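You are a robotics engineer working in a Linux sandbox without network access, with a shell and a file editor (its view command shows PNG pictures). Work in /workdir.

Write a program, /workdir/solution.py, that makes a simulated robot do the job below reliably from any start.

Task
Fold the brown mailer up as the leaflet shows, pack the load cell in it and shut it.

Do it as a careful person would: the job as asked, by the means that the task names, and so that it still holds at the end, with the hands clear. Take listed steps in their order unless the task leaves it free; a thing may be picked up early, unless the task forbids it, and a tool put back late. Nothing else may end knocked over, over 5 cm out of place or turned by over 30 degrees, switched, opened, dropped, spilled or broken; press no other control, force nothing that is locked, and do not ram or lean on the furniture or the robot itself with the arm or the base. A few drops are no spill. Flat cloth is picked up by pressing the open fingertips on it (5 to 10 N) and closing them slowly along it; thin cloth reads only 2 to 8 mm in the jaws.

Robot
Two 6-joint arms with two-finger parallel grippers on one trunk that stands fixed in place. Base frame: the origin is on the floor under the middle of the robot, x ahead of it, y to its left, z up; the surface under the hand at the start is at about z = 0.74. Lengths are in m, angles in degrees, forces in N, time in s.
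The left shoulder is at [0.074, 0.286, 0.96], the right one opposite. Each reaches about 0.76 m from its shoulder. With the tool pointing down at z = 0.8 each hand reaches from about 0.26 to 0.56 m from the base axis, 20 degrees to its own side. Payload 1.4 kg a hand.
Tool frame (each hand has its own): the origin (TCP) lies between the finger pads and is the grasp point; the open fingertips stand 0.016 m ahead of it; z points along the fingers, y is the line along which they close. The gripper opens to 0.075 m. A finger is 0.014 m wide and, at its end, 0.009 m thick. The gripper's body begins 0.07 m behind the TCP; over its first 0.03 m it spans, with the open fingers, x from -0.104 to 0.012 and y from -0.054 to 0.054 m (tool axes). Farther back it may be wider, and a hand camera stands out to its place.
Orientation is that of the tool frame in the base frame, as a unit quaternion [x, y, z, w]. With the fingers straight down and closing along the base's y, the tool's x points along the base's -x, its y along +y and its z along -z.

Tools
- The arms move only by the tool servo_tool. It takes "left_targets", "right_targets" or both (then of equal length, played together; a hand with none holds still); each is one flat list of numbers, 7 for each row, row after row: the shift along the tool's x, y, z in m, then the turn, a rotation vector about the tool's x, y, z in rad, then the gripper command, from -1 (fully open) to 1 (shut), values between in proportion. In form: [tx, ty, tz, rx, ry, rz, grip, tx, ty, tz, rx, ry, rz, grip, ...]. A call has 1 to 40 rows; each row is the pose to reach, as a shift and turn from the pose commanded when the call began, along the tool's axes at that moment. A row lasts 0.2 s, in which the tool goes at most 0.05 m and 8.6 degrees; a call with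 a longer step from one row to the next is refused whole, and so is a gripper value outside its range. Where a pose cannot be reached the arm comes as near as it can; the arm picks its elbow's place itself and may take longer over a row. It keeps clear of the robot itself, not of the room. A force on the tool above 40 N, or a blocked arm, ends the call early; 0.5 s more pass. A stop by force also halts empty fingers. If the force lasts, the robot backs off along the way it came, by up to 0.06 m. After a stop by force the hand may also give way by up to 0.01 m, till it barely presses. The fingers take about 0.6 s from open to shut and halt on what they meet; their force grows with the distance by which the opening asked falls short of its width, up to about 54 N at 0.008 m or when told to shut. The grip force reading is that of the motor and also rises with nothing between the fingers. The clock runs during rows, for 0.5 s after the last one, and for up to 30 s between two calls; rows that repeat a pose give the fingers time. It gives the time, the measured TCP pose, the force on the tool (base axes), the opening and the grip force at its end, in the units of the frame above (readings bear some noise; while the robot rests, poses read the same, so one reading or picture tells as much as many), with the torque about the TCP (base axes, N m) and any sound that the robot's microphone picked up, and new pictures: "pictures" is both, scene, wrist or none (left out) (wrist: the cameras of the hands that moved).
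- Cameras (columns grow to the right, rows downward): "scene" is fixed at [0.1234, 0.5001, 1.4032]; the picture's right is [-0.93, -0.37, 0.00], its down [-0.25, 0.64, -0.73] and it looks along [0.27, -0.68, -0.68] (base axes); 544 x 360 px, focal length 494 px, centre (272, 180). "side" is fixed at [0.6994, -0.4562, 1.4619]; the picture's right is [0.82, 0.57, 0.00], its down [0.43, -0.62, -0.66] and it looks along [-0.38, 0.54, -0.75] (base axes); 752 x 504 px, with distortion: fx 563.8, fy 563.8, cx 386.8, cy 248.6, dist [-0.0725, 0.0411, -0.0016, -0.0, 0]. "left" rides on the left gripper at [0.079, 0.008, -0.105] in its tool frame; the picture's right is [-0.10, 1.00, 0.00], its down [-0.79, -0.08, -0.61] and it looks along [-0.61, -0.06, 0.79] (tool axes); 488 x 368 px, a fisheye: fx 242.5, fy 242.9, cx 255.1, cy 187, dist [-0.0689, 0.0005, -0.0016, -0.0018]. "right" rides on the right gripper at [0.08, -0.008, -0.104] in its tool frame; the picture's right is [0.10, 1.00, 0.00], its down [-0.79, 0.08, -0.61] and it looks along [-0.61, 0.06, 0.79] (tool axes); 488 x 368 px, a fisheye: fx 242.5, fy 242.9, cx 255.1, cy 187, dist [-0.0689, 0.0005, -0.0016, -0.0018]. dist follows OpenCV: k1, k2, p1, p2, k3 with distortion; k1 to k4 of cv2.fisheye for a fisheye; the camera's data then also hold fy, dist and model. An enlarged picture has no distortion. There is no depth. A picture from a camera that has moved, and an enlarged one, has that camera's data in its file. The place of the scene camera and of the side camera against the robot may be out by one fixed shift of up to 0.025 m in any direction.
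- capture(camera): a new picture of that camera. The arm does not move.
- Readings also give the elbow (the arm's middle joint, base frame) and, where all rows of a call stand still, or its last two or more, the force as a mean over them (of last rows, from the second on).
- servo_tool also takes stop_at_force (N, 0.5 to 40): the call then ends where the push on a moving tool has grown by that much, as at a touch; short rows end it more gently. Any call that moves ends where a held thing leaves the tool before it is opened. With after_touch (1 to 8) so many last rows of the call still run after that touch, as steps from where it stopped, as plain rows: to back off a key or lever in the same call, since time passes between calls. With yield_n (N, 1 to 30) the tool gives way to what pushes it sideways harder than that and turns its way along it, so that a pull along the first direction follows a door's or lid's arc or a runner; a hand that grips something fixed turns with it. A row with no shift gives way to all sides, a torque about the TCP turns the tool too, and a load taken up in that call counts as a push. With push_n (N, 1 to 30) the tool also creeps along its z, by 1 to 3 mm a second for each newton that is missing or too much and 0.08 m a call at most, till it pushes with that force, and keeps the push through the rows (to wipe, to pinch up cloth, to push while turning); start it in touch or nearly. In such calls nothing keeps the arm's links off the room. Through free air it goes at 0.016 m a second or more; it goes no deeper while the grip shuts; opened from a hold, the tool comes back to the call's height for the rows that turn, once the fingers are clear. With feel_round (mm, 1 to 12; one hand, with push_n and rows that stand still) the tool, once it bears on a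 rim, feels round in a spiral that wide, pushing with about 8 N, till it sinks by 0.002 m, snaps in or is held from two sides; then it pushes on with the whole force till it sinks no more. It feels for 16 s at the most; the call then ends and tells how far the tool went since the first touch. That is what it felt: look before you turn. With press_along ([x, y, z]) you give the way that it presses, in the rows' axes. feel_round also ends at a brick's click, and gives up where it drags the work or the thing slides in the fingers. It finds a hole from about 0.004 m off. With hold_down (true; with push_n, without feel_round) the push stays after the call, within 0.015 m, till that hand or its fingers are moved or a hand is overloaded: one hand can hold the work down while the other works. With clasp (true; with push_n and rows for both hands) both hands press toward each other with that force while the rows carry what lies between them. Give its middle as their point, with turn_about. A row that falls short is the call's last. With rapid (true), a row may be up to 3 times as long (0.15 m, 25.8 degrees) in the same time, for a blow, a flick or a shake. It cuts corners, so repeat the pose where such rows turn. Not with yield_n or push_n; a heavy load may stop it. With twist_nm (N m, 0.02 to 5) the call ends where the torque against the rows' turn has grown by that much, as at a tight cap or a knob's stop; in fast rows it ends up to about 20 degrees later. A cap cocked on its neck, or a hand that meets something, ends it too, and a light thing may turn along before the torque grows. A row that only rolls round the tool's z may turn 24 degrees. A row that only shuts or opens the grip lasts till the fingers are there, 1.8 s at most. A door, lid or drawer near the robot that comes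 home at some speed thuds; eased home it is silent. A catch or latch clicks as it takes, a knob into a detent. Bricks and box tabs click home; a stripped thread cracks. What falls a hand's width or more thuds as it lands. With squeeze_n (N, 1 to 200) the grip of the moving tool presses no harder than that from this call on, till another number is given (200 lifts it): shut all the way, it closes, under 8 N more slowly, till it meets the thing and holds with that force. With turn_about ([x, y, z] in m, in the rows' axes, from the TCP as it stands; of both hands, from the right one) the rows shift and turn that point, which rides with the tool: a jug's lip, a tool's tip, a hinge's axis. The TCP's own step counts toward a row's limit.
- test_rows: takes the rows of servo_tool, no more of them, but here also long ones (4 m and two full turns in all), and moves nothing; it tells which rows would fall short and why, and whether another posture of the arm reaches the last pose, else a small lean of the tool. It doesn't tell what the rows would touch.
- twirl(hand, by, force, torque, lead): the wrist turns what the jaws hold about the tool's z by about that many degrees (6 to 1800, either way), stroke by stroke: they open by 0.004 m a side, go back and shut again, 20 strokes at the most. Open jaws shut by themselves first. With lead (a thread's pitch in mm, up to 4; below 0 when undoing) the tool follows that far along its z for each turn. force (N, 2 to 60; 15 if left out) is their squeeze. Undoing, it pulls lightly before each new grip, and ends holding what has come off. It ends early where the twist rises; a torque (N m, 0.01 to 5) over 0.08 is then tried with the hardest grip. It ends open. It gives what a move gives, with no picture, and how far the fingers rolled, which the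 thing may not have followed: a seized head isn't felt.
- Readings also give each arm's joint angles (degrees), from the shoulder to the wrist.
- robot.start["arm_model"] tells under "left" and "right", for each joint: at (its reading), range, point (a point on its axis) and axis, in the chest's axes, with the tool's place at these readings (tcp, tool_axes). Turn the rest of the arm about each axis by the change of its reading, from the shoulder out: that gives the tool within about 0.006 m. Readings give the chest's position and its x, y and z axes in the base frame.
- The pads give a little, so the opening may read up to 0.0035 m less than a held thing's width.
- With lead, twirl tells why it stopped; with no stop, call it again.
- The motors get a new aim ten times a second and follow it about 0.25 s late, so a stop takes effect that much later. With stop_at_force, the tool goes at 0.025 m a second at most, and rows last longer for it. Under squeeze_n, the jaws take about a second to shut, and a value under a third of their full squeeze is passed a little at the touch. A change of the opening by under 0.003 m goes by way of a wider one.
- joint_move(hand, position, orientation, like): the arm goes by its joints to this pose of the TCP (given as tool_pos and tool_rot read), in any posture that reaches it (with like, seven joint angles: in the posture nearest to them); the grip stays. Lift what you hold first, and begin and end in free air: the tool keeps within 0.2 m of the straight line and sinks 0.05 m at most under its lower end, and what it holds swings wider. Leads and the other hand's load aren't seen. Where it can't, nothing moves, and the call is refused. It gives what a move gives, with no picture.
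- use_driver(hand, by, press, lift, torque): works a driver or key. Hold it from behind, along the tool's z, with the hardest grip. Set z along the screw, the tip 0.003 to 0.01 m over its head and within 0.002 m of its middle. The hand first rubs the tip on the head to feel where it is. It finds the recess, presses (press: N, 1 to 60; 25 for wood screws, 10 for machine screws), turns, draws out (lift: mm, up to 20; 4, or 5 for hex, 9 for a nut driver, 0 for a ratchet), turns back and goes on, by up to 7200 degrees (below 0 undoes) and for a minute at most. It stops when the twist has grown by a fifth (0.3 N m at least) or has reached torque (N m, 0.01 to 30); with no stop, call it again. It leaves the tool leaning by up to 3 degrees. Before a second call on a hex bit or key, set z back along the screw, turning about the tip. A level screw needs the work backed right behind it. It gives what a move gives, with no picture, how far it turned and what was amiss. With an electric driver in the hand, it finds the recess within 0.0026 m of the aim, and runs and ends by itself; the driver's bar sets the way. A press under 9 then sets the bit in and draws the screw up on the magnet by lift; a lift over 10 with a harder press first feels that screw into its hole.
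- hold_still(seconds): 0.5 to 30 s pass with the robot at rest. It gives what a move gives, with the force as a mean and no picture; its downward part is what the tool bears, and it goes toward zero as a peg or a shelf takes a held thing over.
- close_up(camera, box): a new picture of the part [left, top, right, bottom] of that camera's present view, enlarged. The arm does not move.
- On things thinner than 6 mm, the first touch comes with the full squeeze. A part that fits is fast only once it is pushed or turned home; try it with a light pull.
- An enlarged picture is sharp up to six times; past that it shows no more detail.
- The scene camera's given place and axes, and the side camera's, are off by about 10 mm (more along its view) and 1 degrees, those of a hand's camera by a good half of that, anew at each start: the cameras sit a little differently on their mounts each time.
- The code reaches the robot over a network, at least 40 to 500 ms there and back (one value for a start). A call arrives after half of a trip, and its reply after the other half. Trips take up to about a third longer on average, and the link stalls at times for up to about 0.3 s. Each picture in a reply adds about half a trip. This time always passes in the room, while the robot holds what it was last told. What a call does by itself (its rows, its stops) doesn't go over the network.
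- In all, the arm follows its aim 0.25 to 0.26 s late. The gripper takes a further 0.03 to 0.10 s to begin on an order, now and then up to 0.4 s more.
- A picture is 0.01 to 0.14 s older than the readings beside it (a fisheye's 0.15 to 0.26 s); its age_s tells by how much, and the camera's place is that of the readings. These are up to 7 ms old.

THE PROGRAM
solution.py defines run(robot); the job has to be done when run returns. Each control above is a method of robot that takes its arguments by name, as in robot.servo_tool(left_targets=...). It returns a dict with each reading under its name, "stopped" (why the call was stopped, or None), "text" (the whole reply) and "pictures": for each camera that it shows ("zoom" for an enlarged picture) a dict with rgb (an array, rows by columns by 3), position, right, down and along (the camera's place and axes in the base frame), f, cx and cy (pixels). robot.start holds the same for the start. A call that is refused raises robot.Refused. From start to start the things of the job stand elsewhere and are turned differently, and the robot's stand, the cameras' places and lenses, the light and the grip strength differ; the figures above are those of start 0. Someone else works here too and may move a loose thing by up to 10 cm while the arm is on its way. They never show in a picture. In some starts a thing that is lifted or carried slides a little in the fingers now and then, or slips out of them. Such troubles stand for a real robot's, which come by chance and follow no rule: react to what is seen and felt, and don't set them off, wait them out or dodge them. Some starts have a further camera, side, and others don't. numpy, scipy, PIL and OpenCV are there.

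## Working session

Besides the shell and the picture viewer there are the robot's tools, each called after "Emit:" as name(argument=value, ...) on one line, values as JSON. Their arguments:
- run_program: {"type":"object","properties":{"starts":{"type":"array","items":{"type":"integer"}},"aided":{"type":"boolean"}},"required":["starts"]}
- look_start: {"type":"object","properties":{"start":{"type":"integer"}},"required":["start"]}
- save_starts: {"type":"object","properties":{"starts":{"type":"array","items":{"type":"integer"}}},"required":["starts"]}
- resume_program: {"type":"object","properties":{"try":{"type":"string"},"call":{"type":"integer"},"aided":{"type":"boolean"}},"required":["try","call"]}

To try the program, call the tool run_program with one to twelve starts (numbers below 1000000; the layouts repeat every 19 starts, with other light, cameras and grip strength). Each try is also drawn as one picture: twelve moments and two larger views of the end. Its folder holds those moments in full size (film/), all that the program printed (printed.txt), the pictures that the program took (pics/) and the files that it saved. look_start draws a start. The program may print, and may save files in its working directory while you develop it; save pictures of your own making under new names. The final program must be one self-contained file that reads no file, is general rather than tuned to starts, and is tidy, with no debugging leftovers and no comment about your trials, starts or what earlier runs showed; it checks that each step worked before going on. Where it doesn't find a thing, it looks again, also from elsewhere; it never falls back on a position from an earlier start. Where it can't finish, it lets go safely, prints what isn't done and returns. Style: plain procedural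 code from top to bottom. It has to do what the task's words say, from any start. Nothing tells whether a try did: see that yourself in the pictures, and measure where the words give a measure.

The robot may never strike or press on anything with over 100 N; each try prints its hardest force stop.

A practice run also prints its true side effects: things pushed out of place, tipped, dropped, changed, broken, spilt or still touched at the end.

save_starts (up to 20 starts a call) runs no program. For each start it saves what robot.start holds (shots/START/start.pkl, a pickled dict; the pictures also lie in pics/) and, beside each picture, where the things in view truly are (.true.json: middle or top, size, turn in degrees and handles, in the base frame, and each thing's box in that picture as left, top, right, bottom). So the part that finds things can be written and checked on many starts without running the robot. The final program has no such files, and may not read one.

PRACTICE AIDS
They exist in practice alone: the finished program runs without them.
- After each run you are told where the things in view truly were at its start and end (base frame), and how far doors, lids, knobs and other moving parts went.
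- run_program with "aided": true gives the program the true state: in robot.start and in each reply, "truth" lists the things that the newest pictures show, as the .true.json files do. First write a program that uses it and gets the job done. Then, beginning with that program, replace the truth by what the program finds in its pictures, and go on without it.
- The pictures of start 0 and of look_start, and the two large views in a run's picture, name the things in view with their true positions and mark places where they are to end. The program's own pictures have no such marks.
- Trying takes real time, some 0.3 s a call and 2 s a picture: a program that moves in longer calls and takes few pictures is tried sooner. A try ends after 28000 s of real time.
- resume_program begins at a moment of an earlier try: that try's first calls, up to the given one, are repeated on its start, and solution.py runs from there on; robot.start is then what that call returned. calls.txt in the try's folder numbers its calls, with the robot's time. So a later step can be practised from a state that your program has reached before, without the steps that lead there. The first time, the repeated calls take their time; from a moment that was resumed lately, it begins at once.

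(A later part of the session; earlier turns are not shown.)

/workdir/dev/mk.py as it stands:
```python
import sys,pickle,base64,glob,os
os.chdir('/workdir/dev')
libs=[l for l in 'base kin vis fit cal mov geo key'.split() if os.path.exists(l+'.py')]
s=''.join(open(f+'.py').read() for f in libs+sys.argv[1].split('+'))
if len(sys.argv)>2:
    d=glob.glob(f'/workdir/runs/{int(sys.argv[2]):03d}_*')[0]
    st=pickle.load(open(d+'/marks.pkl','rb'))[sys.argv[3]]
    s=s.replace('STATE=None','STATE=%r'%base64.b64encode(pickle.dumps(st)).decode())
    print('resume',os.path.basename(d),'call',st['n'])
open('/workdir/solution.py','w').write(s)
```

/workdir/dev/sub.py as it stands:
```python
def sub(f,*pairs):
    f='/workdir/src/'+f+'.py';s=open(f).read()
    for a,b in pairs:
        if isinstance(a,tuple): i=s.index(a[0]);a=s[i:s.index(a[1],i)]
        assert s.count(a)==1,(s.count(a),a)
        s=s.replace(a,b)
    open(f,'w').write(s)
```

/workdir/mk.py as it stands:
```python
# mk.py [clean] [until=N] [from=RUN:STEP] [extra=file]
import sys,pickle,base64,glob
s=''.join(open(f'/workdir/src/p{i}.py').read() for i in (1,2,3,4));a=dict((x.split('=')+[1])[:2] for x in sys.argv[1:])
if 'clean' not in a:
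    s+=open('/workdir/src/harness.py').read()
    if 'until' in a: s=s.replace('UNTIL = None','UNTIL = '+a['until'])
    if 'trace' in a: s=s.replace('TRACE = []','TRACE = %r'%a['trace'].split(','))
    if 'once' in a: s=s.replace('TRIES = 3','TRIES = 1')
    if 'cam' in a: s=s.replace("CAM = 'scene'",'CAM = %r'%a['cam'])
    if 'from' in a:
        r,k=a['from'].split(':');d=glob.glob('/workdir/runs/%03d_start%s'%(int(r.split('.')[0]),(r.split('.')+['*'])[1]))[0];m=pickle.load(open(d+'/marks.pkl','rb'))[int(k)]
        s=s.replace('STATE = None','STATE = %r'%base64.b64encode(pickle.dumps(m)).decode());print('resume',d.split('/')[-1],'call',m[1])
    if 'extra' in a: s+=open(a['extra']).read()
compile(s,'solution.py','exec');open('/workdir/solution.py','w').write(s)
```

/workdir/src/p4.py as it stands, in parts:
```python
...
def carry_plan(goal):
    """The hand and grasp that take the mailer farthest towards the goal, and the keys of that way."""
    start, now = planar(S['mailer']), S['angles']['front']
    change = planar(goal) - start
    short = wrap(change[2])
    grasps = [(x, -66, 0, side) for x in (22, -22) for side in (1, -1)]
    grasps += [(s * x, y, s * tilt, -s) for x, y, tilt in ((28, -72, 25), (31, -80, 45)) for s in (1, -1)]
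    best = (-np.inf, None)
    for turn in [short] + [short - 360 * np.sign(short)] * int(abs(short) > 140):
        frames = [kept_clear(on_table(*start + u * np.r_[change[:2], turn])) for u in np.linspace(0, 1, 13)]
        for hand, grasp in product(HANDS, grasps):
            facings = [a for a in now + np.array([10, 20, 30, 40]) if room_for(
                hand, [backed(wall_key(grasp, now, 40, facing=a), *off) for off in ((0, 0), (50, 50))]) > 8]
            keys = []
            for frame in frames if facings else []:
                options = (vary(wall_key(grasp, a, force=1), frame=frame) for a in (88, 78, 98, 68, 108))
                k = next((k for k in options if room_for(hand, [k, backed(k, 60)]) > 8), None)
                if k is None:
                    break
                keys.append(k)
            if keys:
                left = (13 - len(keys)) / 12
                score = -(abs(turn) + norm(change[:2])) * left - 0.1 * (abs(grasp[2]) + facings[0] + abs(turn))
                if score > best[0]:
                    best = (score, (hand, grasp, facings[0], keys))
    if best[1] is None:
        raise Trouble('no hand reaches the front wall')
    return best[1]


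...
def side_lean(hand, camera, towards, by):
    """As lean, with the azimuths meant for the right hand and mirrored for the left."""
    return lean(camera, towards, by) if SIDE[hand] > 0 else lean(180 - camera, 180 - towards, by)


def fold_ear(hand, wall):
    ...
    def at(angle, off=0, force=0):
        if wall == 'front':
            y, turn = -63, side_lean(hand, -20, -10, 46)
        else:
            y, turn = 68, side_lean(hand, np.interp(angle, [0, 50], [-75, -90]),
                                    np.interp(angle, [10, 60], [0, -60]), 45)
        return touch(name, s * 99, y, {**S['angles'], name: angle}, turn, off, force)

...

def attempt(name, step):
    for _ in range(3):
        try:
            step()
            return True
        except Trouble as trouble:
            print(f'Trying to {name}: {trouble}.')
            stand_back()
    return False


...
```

```bash
cd /workdir; cat src/p2.py; cat dev/sub.py; cat tr.sh; cat ang.py; cat lg.py
```

```text
# ---------------------------------------------------------------- pictures

MAT_HUE = np.array([-0.17, 0, -0.13])       # log of the mat's colour over its green, after white balance
GRID_STEP = 4
GRID = np.mgrid[100:900:GRID_STEP, -500:600:GRID_STEP].transpose(1, 2, 0).astype(float)


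def stated_camera(picture):
    left, _, right = np.linalg.svd(np.stack([picture['right'], picture['down'], picture['along']], 1))
    return pose(np.array(picture['position']) * 1000, left @ right)


def project(lens, points):
    """The fisheye's pixels for points given in its own frame."""
    off = np.hypot(points[..., 0], points[..., 1]) + 1e-9
    angle = np.minimum(np.arctan2(off, points[..., 2]), 1.4)
    scale = angle * np.polyval([*lens['dist'][::-1], 1], angle ** 2) / off
    return points[..., :2] * scale[..., None] * [lens['f'], lens['fy']] + [lens['cx'] - 0.5, lens['cy'] - 0.5]


def sample(image, pixels):
    flat = pixels.reshape(-1, pixels.shape[-2], 2).astype(np.float32)
    return cv2.remap(image, flat[..., 0], flat[..., 1], cv2.INTER_LINEAR).reshape(
        *pixels.shape[:-1], *image.shape[2:])


def white_balance(picture):
    """Gains that give the mat, the greenest large thing in view, its standard hue."""
    pixels = cv2.GaussianBlur(picture['rgb'].astype(np.float32), (0, 0), 2).reshape(-1, 3)
    pixels = pixels[pixels[:, 1] > 0.6 * np.percentile(pixels[:, 1], 75)]
    hue = np.log((pixels + 1) / (pixels[:, 1:2] + 1))
    mat = hue[:, 0] < np.percentile(hue[:, 0], 12)
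    for _ in range(3):
        mat = norm(hue - np.median(hue[mat], 0), axis=1) < 0.07
    return np.exp(MAT_HUE - np.median(hue[mat], 0)).astype(np.float32)


def hidden_by_hands(hand, picture):
    """The pixels of this hand's picture that its own fingers and the other hand cover."""
    camera = inv(tool_pose(hand) @ S['mounts'][hand])
    mask = np.zeros(picture['rgb'].shape[:2], np.uint8)
    for owner, count in ((hand, 13), (OTHER[hand], None)):
        for corners in apply(camera, hand_corners(tool_pose(owner), opening(owner)))[:count]:
            if corners[:, 2].min() > 5:
                points = (corners[:, None] + corners).reshape(-1, 3)
                cv2.fillConvexPoly(mask, cv2.convexHull(np.int32(project(picture, points))), 1)
    return mask > 0


def make_view(hand, picture):
    """A picture with its camera's pose and with maps of what its pixels show."""
    rgb = cv2.GaussianBlur(picture['rgb'] * S['gains'][hand], (0, 0), 0.7)
    red, green, blue = cv2.GaussianBlur(rgb, (0, 0), 0.8).transpose(2, 0, 1) + 2
    u, w = np.log(red / green), np.log(blue / green)
    mat = (u < -0.07) & (w > -0.4) & (w < 0.05) & (green > 35)
    level = np.median(green[mat]) if mat.sum() > 2000 else 120
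    card = (u - 0.35 * w > 0.17) & (u < 0.42) & (w > -0.65) & (green > 0.25 * level)
    dark = (green < 0.5 * level) & ~card & (u > -0.13) | (green < 0.25 * level)
    dark |= hidden_by_hands(hand, picture) & ~card & (u > -0.13)
    mat &= ~dark
    shade = np.log(cv2.GaussianBlur(rgb.mean(2), (0, 0), 1.2) + 5)
    evidence = np.select([card, mat, dark], [1, -1, 0], -0.5).astype(np.float32)
    return {
        'hand': hand, 'joints': inverse(hand, reading(hand))[0], 'grey': rgb.mean(2),
        'lens': {name: picture[name] for name in ('f', 'fy', 'cx', 'cy', 'dist')},
        'card': np.float32(card), 'mat': np.float32(mat), 'open': np.float32(~dark),
        'tape': np.float32((w < -0.55) & (u > -0.1) & (u < 0.3) & (green > 0.7 * level)),
        'metal': np.float32((abs(u - 0.02) < 0.09) & (w > -0.14) & (green > 0.7 * level)),
        'backdrop': rgb[..., 1] - 0.82 * rgb[..., 0], 'level': level,
        'evidence': evidence, 'small': cv2.resize(evidence, None, fx=0.5, fy=0.5, interpolation=cv2.INTER_AREA),
        'slope': np.dstack(np.gradient(shade)[::-1]).astype(np.float32)}


def camera_pose(view):
    hand = view['hand']
    return forward(hand, view['joints'] + S['offsets'][hand]) @ S['mounts'][hand]


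def from_above(views, layer, height=0, grid=GRID):
    """A layer of these views, as a map on a level plane; and how many of the views see each place."""
    points = np.dstack([grid, np.full(grid.shape[:2], TABLE + height)])
    total, seen = np.zeros((2, *grid.shape[:2]), np.float32)
    for view in views:
        pixels = project(view['lens'], apply(inv(camera_pose(view)), points))
        total += sample(view[layer] * view['open'], pixels)
        seen += sample(view['open'], pixels)
    return total / np.maximum(seen, 1), seen


def find_blank(views):
    """The rough pose of the flat blank, wherever it lies, and the share of it that shows as card."""
    evidence, _ = from_above(views, 'evidence')
    outlines = [outline for _, _, _, outline in PANELS.values()]
    best = (-np.inf, None)
    for yaw in range(0, 360, 6):
        shape = np.zeros((121, 121), np.float32)
        for outline in outlines:
            corners = (outline @ rz(yaw)[:2, :2].T)[:, ::-1] / GRID_STEP + 60
            cv2.fillPoly(shape, [np.int32(corners * 8)], 1, shift=3)
        fringe = cv2.dilate(shape, np.ones((7, 7))) - shape
        score = cv2.filter2D(evidence, -1, (shape - 0.3 * fringe) / shape.sum(), borderType=cv2.BORDER_CONSTANT)
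        spot = np.unravel_index(score.argmax(), score.shape)
        if score[spot] > best[0]:
            best = (score[spot], on_table(*GRID[spot], yaw))
    return best[1], best[0]


def find_work_area(views):
    """The bounds of the free mat: near and left edges, the leaflet's foot, and the tape on the right."""
    (mat, seen), (tape, _), (card, _) = (from_above(views, layer) for layer in ('mat', 'tape', 'card'))
    xs, ys = GRID[:, 0, 0], GRID[0, :, 1]
    beside_mat = cv2.blur(mat, (13, 1)) > 0.4
    stripe = cv2.blur((tape * beside_mat).sum(0, keepdims=True), (5, 1))[0]
    if stripe.max() < 6:
        return None
    tape_y = ys[stripe.argmax()]
    free = (mat > 0.5) & (ys > tape_y)
    free = cv2.morphologyEx(np.uint8(free), cv2.MORPH_OPEN, np.ones((3, 3))) > 0
    columns, rows = free[:, free.sum(0) > 10].T, free[free.sum(1) > 10]
    near = np.percentile([xs[column][0] for column in columns], 25)
    left = np.percentile([ys[row][-1] for row in rows], 75)
    inside = (seen > 0.9) & (ys > tape_y + 20) & (ys < left - 20)
    leaflet = (inside * (1 - mat - card)).sum(1) > 0.4 * inside.sum(1)
    return {'tape': tape_y, 'near': near, 'left': left, 'far': min(xs[leaflet & (xs > near + 300)], default=xs[-1])}


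def find_disc(views, grid, height):
    """The place on the grid that looks most like the cell's bright round top, and how much it does."""
    step = grid[1, 0, 0] - grid[0, 0, 0]
    metal, _ = from_above(views, 'metal', height, grid)
    half = int(40 / step)
    radius = np.hypot(*np.mgrid[-half:half + 1, -half:half + 1]) * step
    disc, ring = radius < CELL_RADIUS, (radius >= CELL_RADIUS) & (radius < 38)
    kernel = np.float32(disc / disc.sum() - ring / ring.sum())
    score = cv2.filter2D(metal, -1, kernel)
    grid, score = grid[half:-half, half:-half], score[half:-half, half:-half]
    spot = np.unravel_index(score.argmax(), score.shape)
    return grid[spot], score[spot]


# ---------------------------------------------------------------- fitting the model to a picture

def overlap(view, frames):
    """How much card, less how much mat, the picture shows within the model's silhouette."""
    places, _, owners = COARSE_RIM
    pixels = project(view['lens'], place_points(frames, places, owners))
    shape = np.zeros(view['small'].shape, np.uint8)
    for outline in np.split(np.int32(pixels * 4), np.flatnonzero(np.diff(owners)) + 1):
        cv2.fillPoly(shape, [outline], 1, shift=3)
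    return 4 * float((view['small'] * shape).sum())


def edge_support(view, frames):
    """The length of the model's visible edges that the picture bears out, less the rest."""
    places, steps, owners = COARSE_RIM
    points = place_points(frames, places, owners)
    visible = first_hit(frames, points, [0]) > 1 - 4 / norm(points, axis=1)
    pixels = project(view['lens'], points)
    along = project(view['lens'], place_points(frames, places + steps, owners)) - pixels
    across = unit(along[:, ::-1] * [1, -1])
    beside = pixels[:, None] + np.array([-1.5, 0, 1.5])[:, None] * across[:, None]
    contrast = abs((sample(view['slope'], beside) * across[:, None]).sum(2)).max(1)
    weight = visible * sample(view['open'], beside).min(1) * norm(along, axis=1)
    return float(weight @ (np.minimum(contrast / 0.04, 1) - 0.4))


def rough_fit(view, frame, angles, spreads, slack):
    """Search over the mailer's place on the table and the angles named in spreads; gives the best score, too."""
    camera, names = inv(camera_pose(view)), list(spreads)
    start = np.r_[planar(frame), [angles.get(name, 0) for name in names]]
    spread = np.r_[slack, slack, slack / 3, list(spreads.values())]

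    def score(v, edges):
        frames = placed_panels(camera @ on_table(*v[:3]), {**angles, **dict(zip(names, v[3:]))})
        total = overlap(view, frames) - 40 * (((v - start) / spread) ** 2).sum()
        return total + 6 * edge_support(view, frames) if edges else total

    def best_of(v, changes, edges):
        return max((v + change for change in changes), key=lambda trial: score(trial, edges))

    axes = np.eye(len(start))
    bends = dict(zip(names, axes[3:]))
    shears = [(bends[PANELS[name][0]] - bends[name], spreads[name]) for name in names if PANELS[name][0] in names]
    shifts = product(*[np.linspace(-1, 1, 7) * 2.5 * slack] * 2, np.linspace(-1, 1, 5) * 0.7 * slack)
    v = best_of(start, [np.array(shift) @ axes[:3] for shift in shifts], False)
    for step, edges in ((10, False), (5, False), (2.5, False), (2, True), (1, True)):
        for _ in range(2):
            for axis in axes[:3] * [[1], [1], [0.5]]:
                v = best_of(v, np.outer([0, -step, step], axis), edges)
        for axis, width in list(zip(axes[3:], spread[3:])) + shears:
            nearby = np.array([0, -2, -1, 1, 2]) * step
            trials = (start - v) @ unit(axis) / norm(axis) + np.arange(-2.5 * width, 2.5 * width + 1, 5)
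            v = best_of(v, np.outer(np.r_[nearby, trials] if step in (10, 2) else nearby, axis), edges)
    return score(v, True), on_table(*v[:3]), {**angles, **dict(zip(names, v[3:]))}


def silhouette(view, frames):
    """The rim points that stand against the backdrop, with their panels, pixels and outward normals."""
    places, steps, owners = FINE_RIM
    turns = frames[owners, :3, :3]
    points, along = place_points(frames, places, owners), np.einsum('nij,nj->ni', turns, unit(steps))
    outward = unit(np.cross(along, points))
    outward *= np.sign((outward * np.cross(along, turns[:, :, 2])).sum(1, keepdims=True))
    places = places + np.outer(np.sign((outward * turns[:, :, 2]).sum(1)), [0, 0, CARD / 2])
    points = place_points(frames, places, owners)
    free = np.all([np.isinf(first_hit(frames, points + outward * d, [-CARD / 2, CARD / 2])) for d in (2, 5)], 0)
    pixels = project(view['lens'], points)
    normals = unit((project(view['lens'], points + along) - pixels)[:, ::-1] * [1, -1])
    normals *= np.sign((normals * (project(view['lens'], points + outward) - pixels)).sum(1, keepdims=True))
    free &= sample(view['open'], pixels[:, None] + np.array([[-4], [4]]) * normals[:, None]).min(1) > 0.9
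    return places[free], owners[free], pixels[free], normals[free]


def find_edges(view, pixels, normals, reach):
    """How far along each normal the card ends in the picture, and whether it is found to."""
    steps = np.arange(-reach - 3, reach + 3.1, 0.5)
    line = pixels[:, None] + steps[:, None] * normals[:, None]
    backdrop, evidence = sample(view['backdrop'], line), sample(view['evidence'], line)
    rise, steps = backdrop[:, 8:-4] - backdrop[:, 4:-8], steps[6:-6]
    fits = (evidence[:, :-12] > 0.3) & (evidence[:, 12:] < -0.3)
    score = np.where(fits, rise, 0) * np.exp(-0.5 * (steps / reach) ** 2)
    i, j = np.arange(len(pixels)), np.clip(score.argmax(1), 1, len(steps) - 2)
    a, b, c = rise[i, j - 1], rise[i, j], rise[i, j + 1]
    offsets = steps[j] + 0.25 * np.clip((c - a) / np.maximum(2 * b - a - c, 1e-6), -2, 2)
    return offsets, score[i, j] > 0.025 * view['level']


def fine_fit(view, frame, angles, names, level=True):
    """Pull the model's silhouette onto the card's edges; also gives the share of it that agrees."""
    camera = inv(camera_pose(view))
    spread = np.r_[[10, 10, 0.3, 0.1, 0.1, 3] if level else [20, 20, 20, 8, 8, 8], [1.5] * len(names)]

    def model(v):
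        return frame @ twist(v), {**angles, **{name: angles[name] + d for name, d in zip(names, v[6:])}}

    def panels(v):
        there, bent = model(v)
        return placed_panels(camera @ there, bent)

    v = np.zeros(len(spread))
    for reach in (8, 5, 3, 3) if level else (20, 14, 9, 6, 4, 3, 3):
        places, owners, pixels, normals = silhouette(view, panels(v))
        if len(places) < 40:
            return frame, angles, 0
        offsets, found = find_edges(view, pixels, normals, reach)
        moved = [project(view['lens'], place_points(panels(v + d), places, owners)) for d in np.eye(len(v)) / 100]
        slopes = ((np.array(moved) - pixels) * normals).sum(2).T * 100
        change = np.zeros(len(v))
        for _ in range(5):
            weighted = slopes.T * found / (1 + ((offsets - slopes @ change) / (0.2 * reach)) ** 2)
            change = np.linalg.solve(weighted @ slopes + np.diag(spread ** -2), weighted @ offsets - v / spread ** 2)
        v = v + change
    return *model(v), np.mean(found & (abs(offsets - slopes @ change) < 1.5))


def sub(f,*pairs):
    f='/workdir/src/'+f+'.py';s=open(f).read()
    for a,b in pairs:
        if isinstance(a,tuple): i=s.index(a[0]);a=s[i:s.index(a[1],i)]
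        assert s.count(a)==1,(s.count(a),a)
        s=s.replace(a,b)
    open(f,'w').write(s)
#!/bin/bash
# tr.sh RUNDIR names... : trace lines with only these angles
d=$(ls -d runs/$1* | tail -1); shift
python3 - "$d" "$@" <<'P'
import sys,re
for l in open(sys.argv[1]+'/out.txt'):
    p=l.rstrip().split('|')
    if len(p)==3:
        a=dict(x.split('=') for x in p[1].split());print(re.sub(' +',' ',p[0]),*[f'{n}={a.get(n,"-")}' for n in sys.argv[2:]],re.sub(' +',' ',p[2]))
    else: print(l.rstrip()[:170].replace('the commanded pose is now the measured one',''))
P
# ang.py RUN a b names...: true angles per call (when they change)
import sys,glob,pickle
d=glob.glob('/workdir/runs/%03d_start%s'%(int(sys.argv[1].split('.')[0]),(sys.argv[1].split('.')+['*'])[1]))[0];LOG=pickle.load(open(d+'/log.pkl','rb'));a,b=map(int,sys.argv[2:4])
M={'front wall': 'front', 'back wall': 'back', 'lid': 'lid', 'tuck flap': 'flap', 'outer wall': 'outer', 'wall top': 'top', 'inner wall': 'inner', 'front ear': 'frontear', 'back ear': 'backear', 'lid wing': 'wing'}
last={}
for e in LOG:
    if not a<=e[0]<=b: continue
    out=[]
    for t in e[2].get('truth') or []:
        n=t['name']
        if n=='brown mailer': k,v='pose',(round(t['centre'][0]*1000),round(t['centre'][1]*1000),round(t['yaw']))
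        elif 'now' in t and n.startswith('brown'):
            w=n.split()[2:];s={'left':'L','right':'R'}.get(w[0],'');k=M[' '.join(w[1:] if s else w)]+s;v=round(t['now'])
        else: continue
        if k in sys.argv[4:] and (k not in last or (max(abs(p-q) for p,q in zip(v,last[k]))>1 if k=='pose' else abs(v-last[k])>1)): out.append(f'{k}={v}');last[k]=v
    if out: print(e[0],e[1][-1][:16] if e[1] else '',*out)
# lg.py RUN a b : fingertips in the believed mailer frame, force from aim - reading
import sys,glob,pickle
for f in 'p1 p2 p3 p4'.split(): exec(open(f'/workdir/src/{f}.py').read())
np.set_printoptions(suppress=True,linewidth=200,precision=0)
d=glob.glob('/workdir/runs/%03d_start%s'%(int(sys.argv[1].split('.')[0]),(sys.argv[1].split('.')+['*'])[1]))[0];LOG=pickle.load(open(d+'/log.pkl','rb'));a,b=map(int,sys.argv[2:4])
last={}
for i,e in enumerate(LOG[:-1]):
    n,stack,r,aim=e[:4]
    if not a<=n<=b or 'left_tool_pos' not in r: continue
    if len(e)>4: S.update(e[4])
    else: S.update([l[3] for l in pickle.load(open(d+'/looks.pkl','rb')) if l[0]>n][0])
    S['reply']=r;out=[];aim=LOG[i+1][3]
    for h in HANDS:
        q=inverse(h,reading(h))[0];p=fingertips(h)
        tau=STIFFNESS*np.radians(inverse(h,aim[h])[0]-q);J=jacobian(h,q,END);W=np.diag(1/np.sqrt(STIFFNESS))
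        F=S['mailer'][:3,:3].T@np.linalg.lstsq(W@J.T,W@tau,rcond=None)[0]
        if h not in last or norm(p-last[h][0])>.8 or abs(opening(h)-last[h][1])>.5: out.append(f'{h[0]} {p} g{opening(h):.1f} F{F}')
        last[h]=(p,opening(h))
    print(n,stack[-1:][0][:14] if stack else '',*out)
```

```bash
cd /workdir; python3 - <<'P'
exec(open('dev/sub.py').read())
sub('p4',("""            y, turn = -63, side_lean(hand, -20, -10, 46)
""","""            y, turn = -63, side_lean(hand, -20, -20, 46)
"""),("""            y, turn = 68, side_lean(hand, np.interp(angle, [0, 50], [-75, -90]),
                                    np.interp(angle, [10, 60], [0, -60]), 45)
""","""            y, turn = 68, side_lean(hand, np.interp(angle, [10, 46], [-70, -3]), np.interp(angle, [10, 46], [0, -41]),
                                    np.interp(angle, [0, 28, 64], [47, 55, 46]))
"""),("for a in (88, 78, 98, 68, 108))","for a in (88, 78, 98, 68))"),("""def attempt(name, step):
    for _ in range(3):""","""def attempt(name, step):
    for _ in range(4):"""))
P
cat dryall.sh; cat dev/dry2.py; time bash dryall.sh 2>&1 | tail -30
```

```text
export OMP_NUM_THREADS=1 OPENBLAS_NUM_THREADS=1
(timeout 570 python3 dev/dry2.py 10 0 1 2 3 4 5 6 7 8 > /tmp/a.txt 2>&1 ) & timeout 570 python3 dev/dry2.py 9 11 12 13 14 15 16 17 18 >/tmp/b.txt 2>&1; wait; cat /tmp/a.txt /tmp/b.txt
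import sys,time,traceback
for f in 'p1 p2 p3 p4'.split(): exec(compile(open(f'/workdir/src/{f}.py').read(),f,'exec'))
np.set_printoptions(suppress=True,linewidth=200,precision=0)
L={0:(294,-34,-102,368,-214,0,0),1:(427,62,29,379,-207,100,50),2:(384,-75,-61,345,-251,50,0),3:(433,135,-142,408,-113,50,100),4:(444,128,168,586,2,100,100),5:(508,215,-124,585,-58,150,200),6:(283,232,-118,393,-57,0,150),7:(331,88,-96,330,-127,0,150),8:(351,118,-61,596,8,100,100),9:(247,26,-53,415,-170,0,0),10:(400,43,-73,547,-141,50,100),11:(316,95,161,406,-132,0,50),12:(390,60,-1,379,-176,100,50),13:(402,144,158,577,-107,100,150),14:(245,207,-67,437,-1,0,200),15:(331,99,-65,564,11,50,150),16:(356,103,-56,463,-94,50,100),17:(491,187,132,590,-86,100,200),18:(419,126,-120,665,-32,150,150)}
def arm_balls(h,T):
    q=inverse(h,T)[0];R=rz(SIDE[h]*q[0]);p=shoulder(h)+R@[20,0,0];P=[]
    for a,link in zip(q[1:4],LINKS): R=R@ry(a);p=p+R@link;P.append(p)
    return np.array([*np.linspace(P[0],P[1],7),P[2]+R@[-65,0,0],P[2]+R@[-50,0,-45]])
def dense(T,gap):
    c=hand_corners(T,gap);return ((c[:,:,None]+c[:,None])/2)[:,np.triu_indices(8)[0],np.triu_indices(8)[1]].reshape(-1,3)
class Fake:
    class Refused(Exception): pass
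    def __init__(s,lay):
        s.T={h:pose([280,-SIDE[h]*200,970],lean(180,0,0)) for h in HANDS};s.g={h:75 for h in HANDS};s.lay=lay;s.worst={};s.n=0;s.rows=0
    def r(s):
        r={'stopped':None,'clock':0,'pictures':{h:None for h in HANDS}}
        for h in HANDS:
            r[h+'_tool_pos']=s.T[h][:3,3]/1000;r[h+'_tool_rot']=Rotation.from_matrix(s.T[h][:3,:3]).as_quat();r[h+'_opening']=s.g[h]/1000
            if s.g[h]<.1:
                st=s.stack();r[h+'_opening']=(52 if 'carry_cell' in st else 9 if 'seat_tab' in st else 5 if 'fold_wing' in st else 2)/1000
        if 'seat_tab' in s.stack(): r['heard']='click'
        return r
    def stack(s): return [f.name for f in traceback.extract_stack() if f.filename in('p3','p4') and f.name not in('play','move','move_both','attempt','<lambda>')]
    def rec(s,n,v,h):
        if v<s.worst.get(n,(1e9,))[0]: s.worst[n]=(v,h[0]+':'+'/'.join(s.stack()[-3:])+':'+str([f.lineno for f in traceback.extract_stack() if f.filename=='p4'][-1:]))
    def servo_tool(s,**k):
        rows={h:np.reshape(k[h+'_targets'],(-1,7)) for h in HANDS if h+'_targets' in k};A=dict(s.T);dx,dy=s.lay[5:];s.n+=1
        for i in range(len(list(rows.values())[0])):
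            s.rows+=1
            for h,R in rows.items():
                T=A[h]@pose(R[i,:3]*1000,spin(np.degrees(R[i,3:6])));D=inv(s.T[h])@T
                assert norm(D[:3,3])<49.9 and norm(spin_of(D[:3,:3]))<8.55,(D,s.stack())
                same=np.allclose(T,s.T[h]);s.T[h]=T;s.g[h]=37.5*(1-R[i,6])
                if same: continue
                P=dense(T,s.g[h]);B=arm_balls(h,T);o=OTHER[h];OB=arm_balls(o,s.T[o])
                s.rec('reach',inverse(h,T)[1],h)
                s.rec('deck',min(box_distance(P,*DECK),box_distance(B,*DECK)-42),h)
                neck=np.array([[385+dx,-477+dy,822],[415+dx,-337+dy,748]]),np.array([[30,30,83],[24,24,8]])
                s.rec('neck',min(box_distance(P,*neck),box_distance(B,*neck)-42),h)
                s.rec('leaflet',(620+dx+.3*(P[:,2]-740)-P[:,0]).min(),h)
                s.rec('hands',min(box_distance(apply(inv(s.T[o]),P),*hand_boxes(s.g[o])),box_distance(apply(inv(T),dense(s.T[o],s.g[o])),*hand_boxes(s.g[h])),box_distance(apply(inv(s.T[o]),B),*hand_boxes(75))-42,box_distance(apply(inv(T),OB),*hand_boxes(75))-42,norm(B[:,None]-OB,axis=2).min()-84),h)
                st=s.stack()
                if 'carry_cell' not in st and 'cell' in S: s.rec('cell',box_distance(P,np.array([[*S['cell'],758]]),np.array([[26,26,18]])) if 'shut_lid' not in st and 'square_front' not in st else 99,h)
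                if (st[-1]=='travel' or st[-1]=='carry_cell' and T[2,3]>790) and S['mailer'] is not None:
                    C=place_points(placed_panels(S['mailer'],S['angles']),COARSE_RIM[0],COARSE_RIM[2]);s.rec('card',box_distance(apply(inv(T),C),*hand_boxes(s.g[h])),h)
        return s.r()
    def capture(s,**k): return s.r()
    def hold_still(s,**k): return s.r()
    def joint_move(s,hand,position,orientation): s.T[hand]=pose(np.array(position)*1000,Rotation.from_quat(orientation).as_matrix());return s.r()
make_view=lambda h,p:{'hand':h}
def rough_fit(v,f,a,*_):
    a=dict(a)
    if 30<a['front']<40: a['front']=36
    if a['back']==85: a['back']=92
    return a['outerL']+a['outerR'],f,a
fine_fit=lambda v,f,a,*_,**k:(f,a,1)
find_disc=lambda *a:(S['cell'],1)
find_blank=lambda v:(S['mailer'],1)
camera_pose=lambda v:np.eye(4)
solve_calibration=lambda s:(S['mailer'],S['offsets'],S['mounts'],0)
find_work_area=lambda v:S['area']
NOTES=[]
def spy(name,f):
    g=globals()[name]
    def w(*a,**k):
        out=g(*a,**k);NOTES.append(f(a,out));return out
    globals()[name]=w
spy('slide_within_reach',lambda a,o:'slide');spy('wedge_edge',lambda a,o:f'wedge{a[0][0]}');spy('lever_wall',lambda a,o:'lev');spy('carry_cell',lambda a,o:'cell')
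spy('grip_wall',lambda a,o:f'grip{a[0][0]}{a[1][2]}/{a[2]:.0f}' if abs(a[1][2])!=48 else '')
_cmd=command;NUD={}
def command(hand,k):
    T=_cmd(hand,k);a=norm(spin_of(T[:3,:3].T@forward(hand,joints_for(hand,k)[0])[:3,:3])) if joints_for(hand,k)[1]<=2 else 0
    if a>3:
        f=[f for f in traceback.extract_stack() if f.filename=='p4'][-1];n=f'{hand[0]}:{f.name}:{f.lineno}';NUD[n]=max(NUD.get(n,0),round(a))
    return T
def dry(i,lay):
    NUD.clear()
    R=Fake(lay);x,y,yaw,cx,cy,dx,dy=lay;S.clear();NOTES.clear();t0=time.time()
    S.update(robot=R,reply=R.r(),mailer=on_table(x,y,yaw),angles=dict.fromkeys(PANELS,0),unsure={},maybe=(),clicked=False,holds={},aim=dict(R.T),gap=dict(R.g),offsets={h:np.zeros(6) for h in HANDS},cell=np.array([cx,cy]),area=dict(near=160+dx,far=620+dx,left=222+dy,tape=-250+dy))
    S['mounts']={h:pose([79,0,-105]) for h in HANDS}
    for name,step in STEPS:
        try: step()
        except Trouble as e: NOTES.append(f'\n   FAIL {name}: {e} '+'/'.join(f'{f.name}:{f.lineno}' for f in traceback.extract_tb(e.__traceback__)[1:]));break
    print(i,planar(S['mailer']),R.n,'calls',R.rows,'rows','%.0fs'%(time.time()-t0),*[n for n in NOTES if n])
    print('    ',*[f'{n}={v:.0f}({w})' for n,(v,w) in R.worst.items() if v<(2 if n=='reach' else 12)],*[f'{n}~{a}' for n,a in NUD.items()],flush=True)
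if __name__=='__main__':
    for i in [int(a) for a in sys.argv[1:]] or L: dry(i,L[i])
3 [415. 110. -89.] 295 calls 2241 rows 26s cell wedgel lev lev gripl0/81 gripr0/61 gripr0/63 gripl0/63 cell
     hands=9(r:fold_ears/fold_ear:[412]) card=-9(r:pack_cell/carry_cell:[77]) l:fold_flap:714~6
4 [415. 110. -89.] 295 calls 2203 rows 26s cell wedgel lev lev gripl0/66 gripr0/66 gripr0/64 gripl0/96 cell
     hands=9(r:fold_ears/fold_ear:[412]) card=-9(r:pack_cell/carry_cell:[77]) l:fold_flap:714~6
5 [415. 210. -89.] 282 calls 2094 rows 25s wedgel lev lev lev gripl0/55 gripr0/61 gripl0/93 cell
     neck=9(r:set_cell_aside/park/travel:[98]) hands=9(r:fold_ears/fold_ear:[412]) card=-5(r:pack_cell/carry_cell:[77]) l:fold_ear:410~6 l:lift_side:464~8 l:fold_wings:685~8 l:fold_wings:686~4 l:fold_wings:694~8 l:fold_wing:634~6 l:fold_wing:635~4 l:leave_wing:653~6 l:leave_wing:654~8 l:fold_flap:714~6
6 [415. 160. -89.] 293 calls 2197 rows 31s cell slide wedgel lev lev gripl0/76 gripr0/64 gripl0/96 cell
     deck=-5(l:raise_front_wall/wedge_edge:[160]) hands=9(r:fold_ears/fold_ear:[412]) cell=0(r:raise_back_wall/crease_back_wall:[359]) card=-11(r:pack_cell/carry_cell:[77]) l:fold_flap:714~6
7 [415. 160. -89.] 293 calls 2142 rows 30s cell slide wedgel lev lev gripl0/68 gripr0/61 gripl0/93 cell
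     deck=-3(r:set_cell_aside/carry_cell/pick_cell:[59]) hands=9(r:fold_ears/fold_ear:[412]) cell=0(r:raise_back_wall/crease_back_wall:[359]) card=-11(r:pack_cell/carry_cell:[77]) l:fold_flap:714~6
8 [415. 110. -89.] 293 calls 2133 rows 28s cell slide wedgel lev lev gripl0/66 gripr0/64 gripl0/96 cell
     hands=9(r:fold_ears/fold_ear:[412]) card=-9(r:pack_cell/carry_cell:[77]) l:fold_flap:714~6
9 [415.  40. -89.] 300 calls 2148 rows 60s cell slide slide wedgel lev lev gripl0/66 gripr0/64 gripl0/96 cell
     deck=0(l:raise_front_wall/slide_within_reach:[137]) hands=10(r:fold_ears/fold_ear:[412]) cell=4(r:raise_right_side/lift_side:[465]) card=-9(r:pack_cell/carry_cell:[77])
11 [415.  60. -89.] 284 calls 2127 rows 39s cell wedgel lev lev gripr0/96 gripr0/64 gripl0/96 cell
     deck=7(l:raise_front_wall/lever_wall:[189]) hands=10(r:fold_ears/fold_ear:[412]) cell=5(r:raise_right_side/lift_side:[468]) card=-9(r:pack_cell/carry_cell:[77]) l:fold_flap:714~4
12 [415.  60. -89.] 284 calls 2159 rows 26s cell wedgel lev lev gripr0/66 gripr0/64 gripl0/96 cell
     deck=11(l:shut_lid/fold_flap:[714]) hands=10(r:fold_ears/fold_ear:[412]) card=-9(r:pack_cell/carry_cell:[77]) l:fold_flap:714~4
13 [415. 160. -89.] 285 calls 2143 rows 26s wedgel lev lev gripl0/66 gripr0/66 gripr0/64 gripl0/96 cell
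     hands=9(r:fold_ears/fold_ear:[412]) card=-11(r:pack_cell/carry_cell:[77]) l:fold_flap:714~6
14 [415. 210. -89.] 300 calls 2177 rows 34s cell slide slide wedgel lev lev gripl0/66 gripr0/64 gripl0/86 cell
     neck=8(r:shut_lid/park/travel:[747]) hands=9(r:fold_ears/fold_ear:[412]) cell=-2(r:raise_back_wall/crease_back_wall:[359]) card=-5(r:pack_cell/carry_cell:[77]) l:fold_ear:410~6 l:lift_side:464~8 l:fold_wings:685~8 l:fold_wings:686~4 l:fold_wings:694~8 l:fold_wing:634~6 l:fold_wing:635~4 l:leave_wing:653~6 l:leave_wing:654~8 l:fold_flap:714~6
15 [415. 160. -89.] 293 calls 2124 rows 33s cell slide wedgel lev lev gripl0/64 gripr0/62 gripl0/94 cell
     hands=9(r:fold_ears/fold_ear:[412]) card=-11(r:pack_cell/carry_cell:[77]) l:fold_flap:714~6
16 [415. 110. -89.] 284 calls 2085 rows 24s cell wedgel lev lev gripl0/76 gripr0/64 gripl0/96 cell
     deck=6(l:raise_front_wall/wedge_edge:[160]) hands=9(r:fold_ears/fold_ear:[412]) card=-9(r:pack_cell/carry_cell:[77]) l:fold_flap:714~6
17 [415. 210. -89.] 285 calls 2094 rows 24s wedgel lev lev gripl0/96 gripr-25/66 gripr0/64 gripl0/86 cell
     deck=12(r:raise_back_wall/carry_to:[291]) neck=10(r:raise_back_wall/crease_back_wall/get_under_lid:[340]) hands=9(r:fold_ears/fold_ear:[412]) card=-5(r:pack_cell/carry_cell:[77]) l:fold_ear:410~6 l:lift_side:464~8 l:fold_wings:685~8 l:fold_wings:686~4 l:fold_wings:694~8 l:fold_wing:634~6 l:fold_wing:635~4 l:leave_wing:653~6 l:leave_wing:654~8 l:fold_flap:714~6
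18 [415. 160. -89.] 284 calls 2145 rows 24s cell wedgel lev lev gripl0/61 gripr0/61 gripl0/93 cell
     deck=2(l:raise_back_wall/carry_to/grip_wall:[234]) hands=9(r:fold_ears/fold_ear:[412]) card=-11(r:pack_cell/carry_cell:[77]) l:fold_flap:714~6
real	5m9.246s
user	9m44.091s
sys	0m1.017s
```

```bash
cd /workdir; python3 mk.py trace=crease_back_wall,fold_flap,shut_lid,square_front
```

```text
(no output)
```

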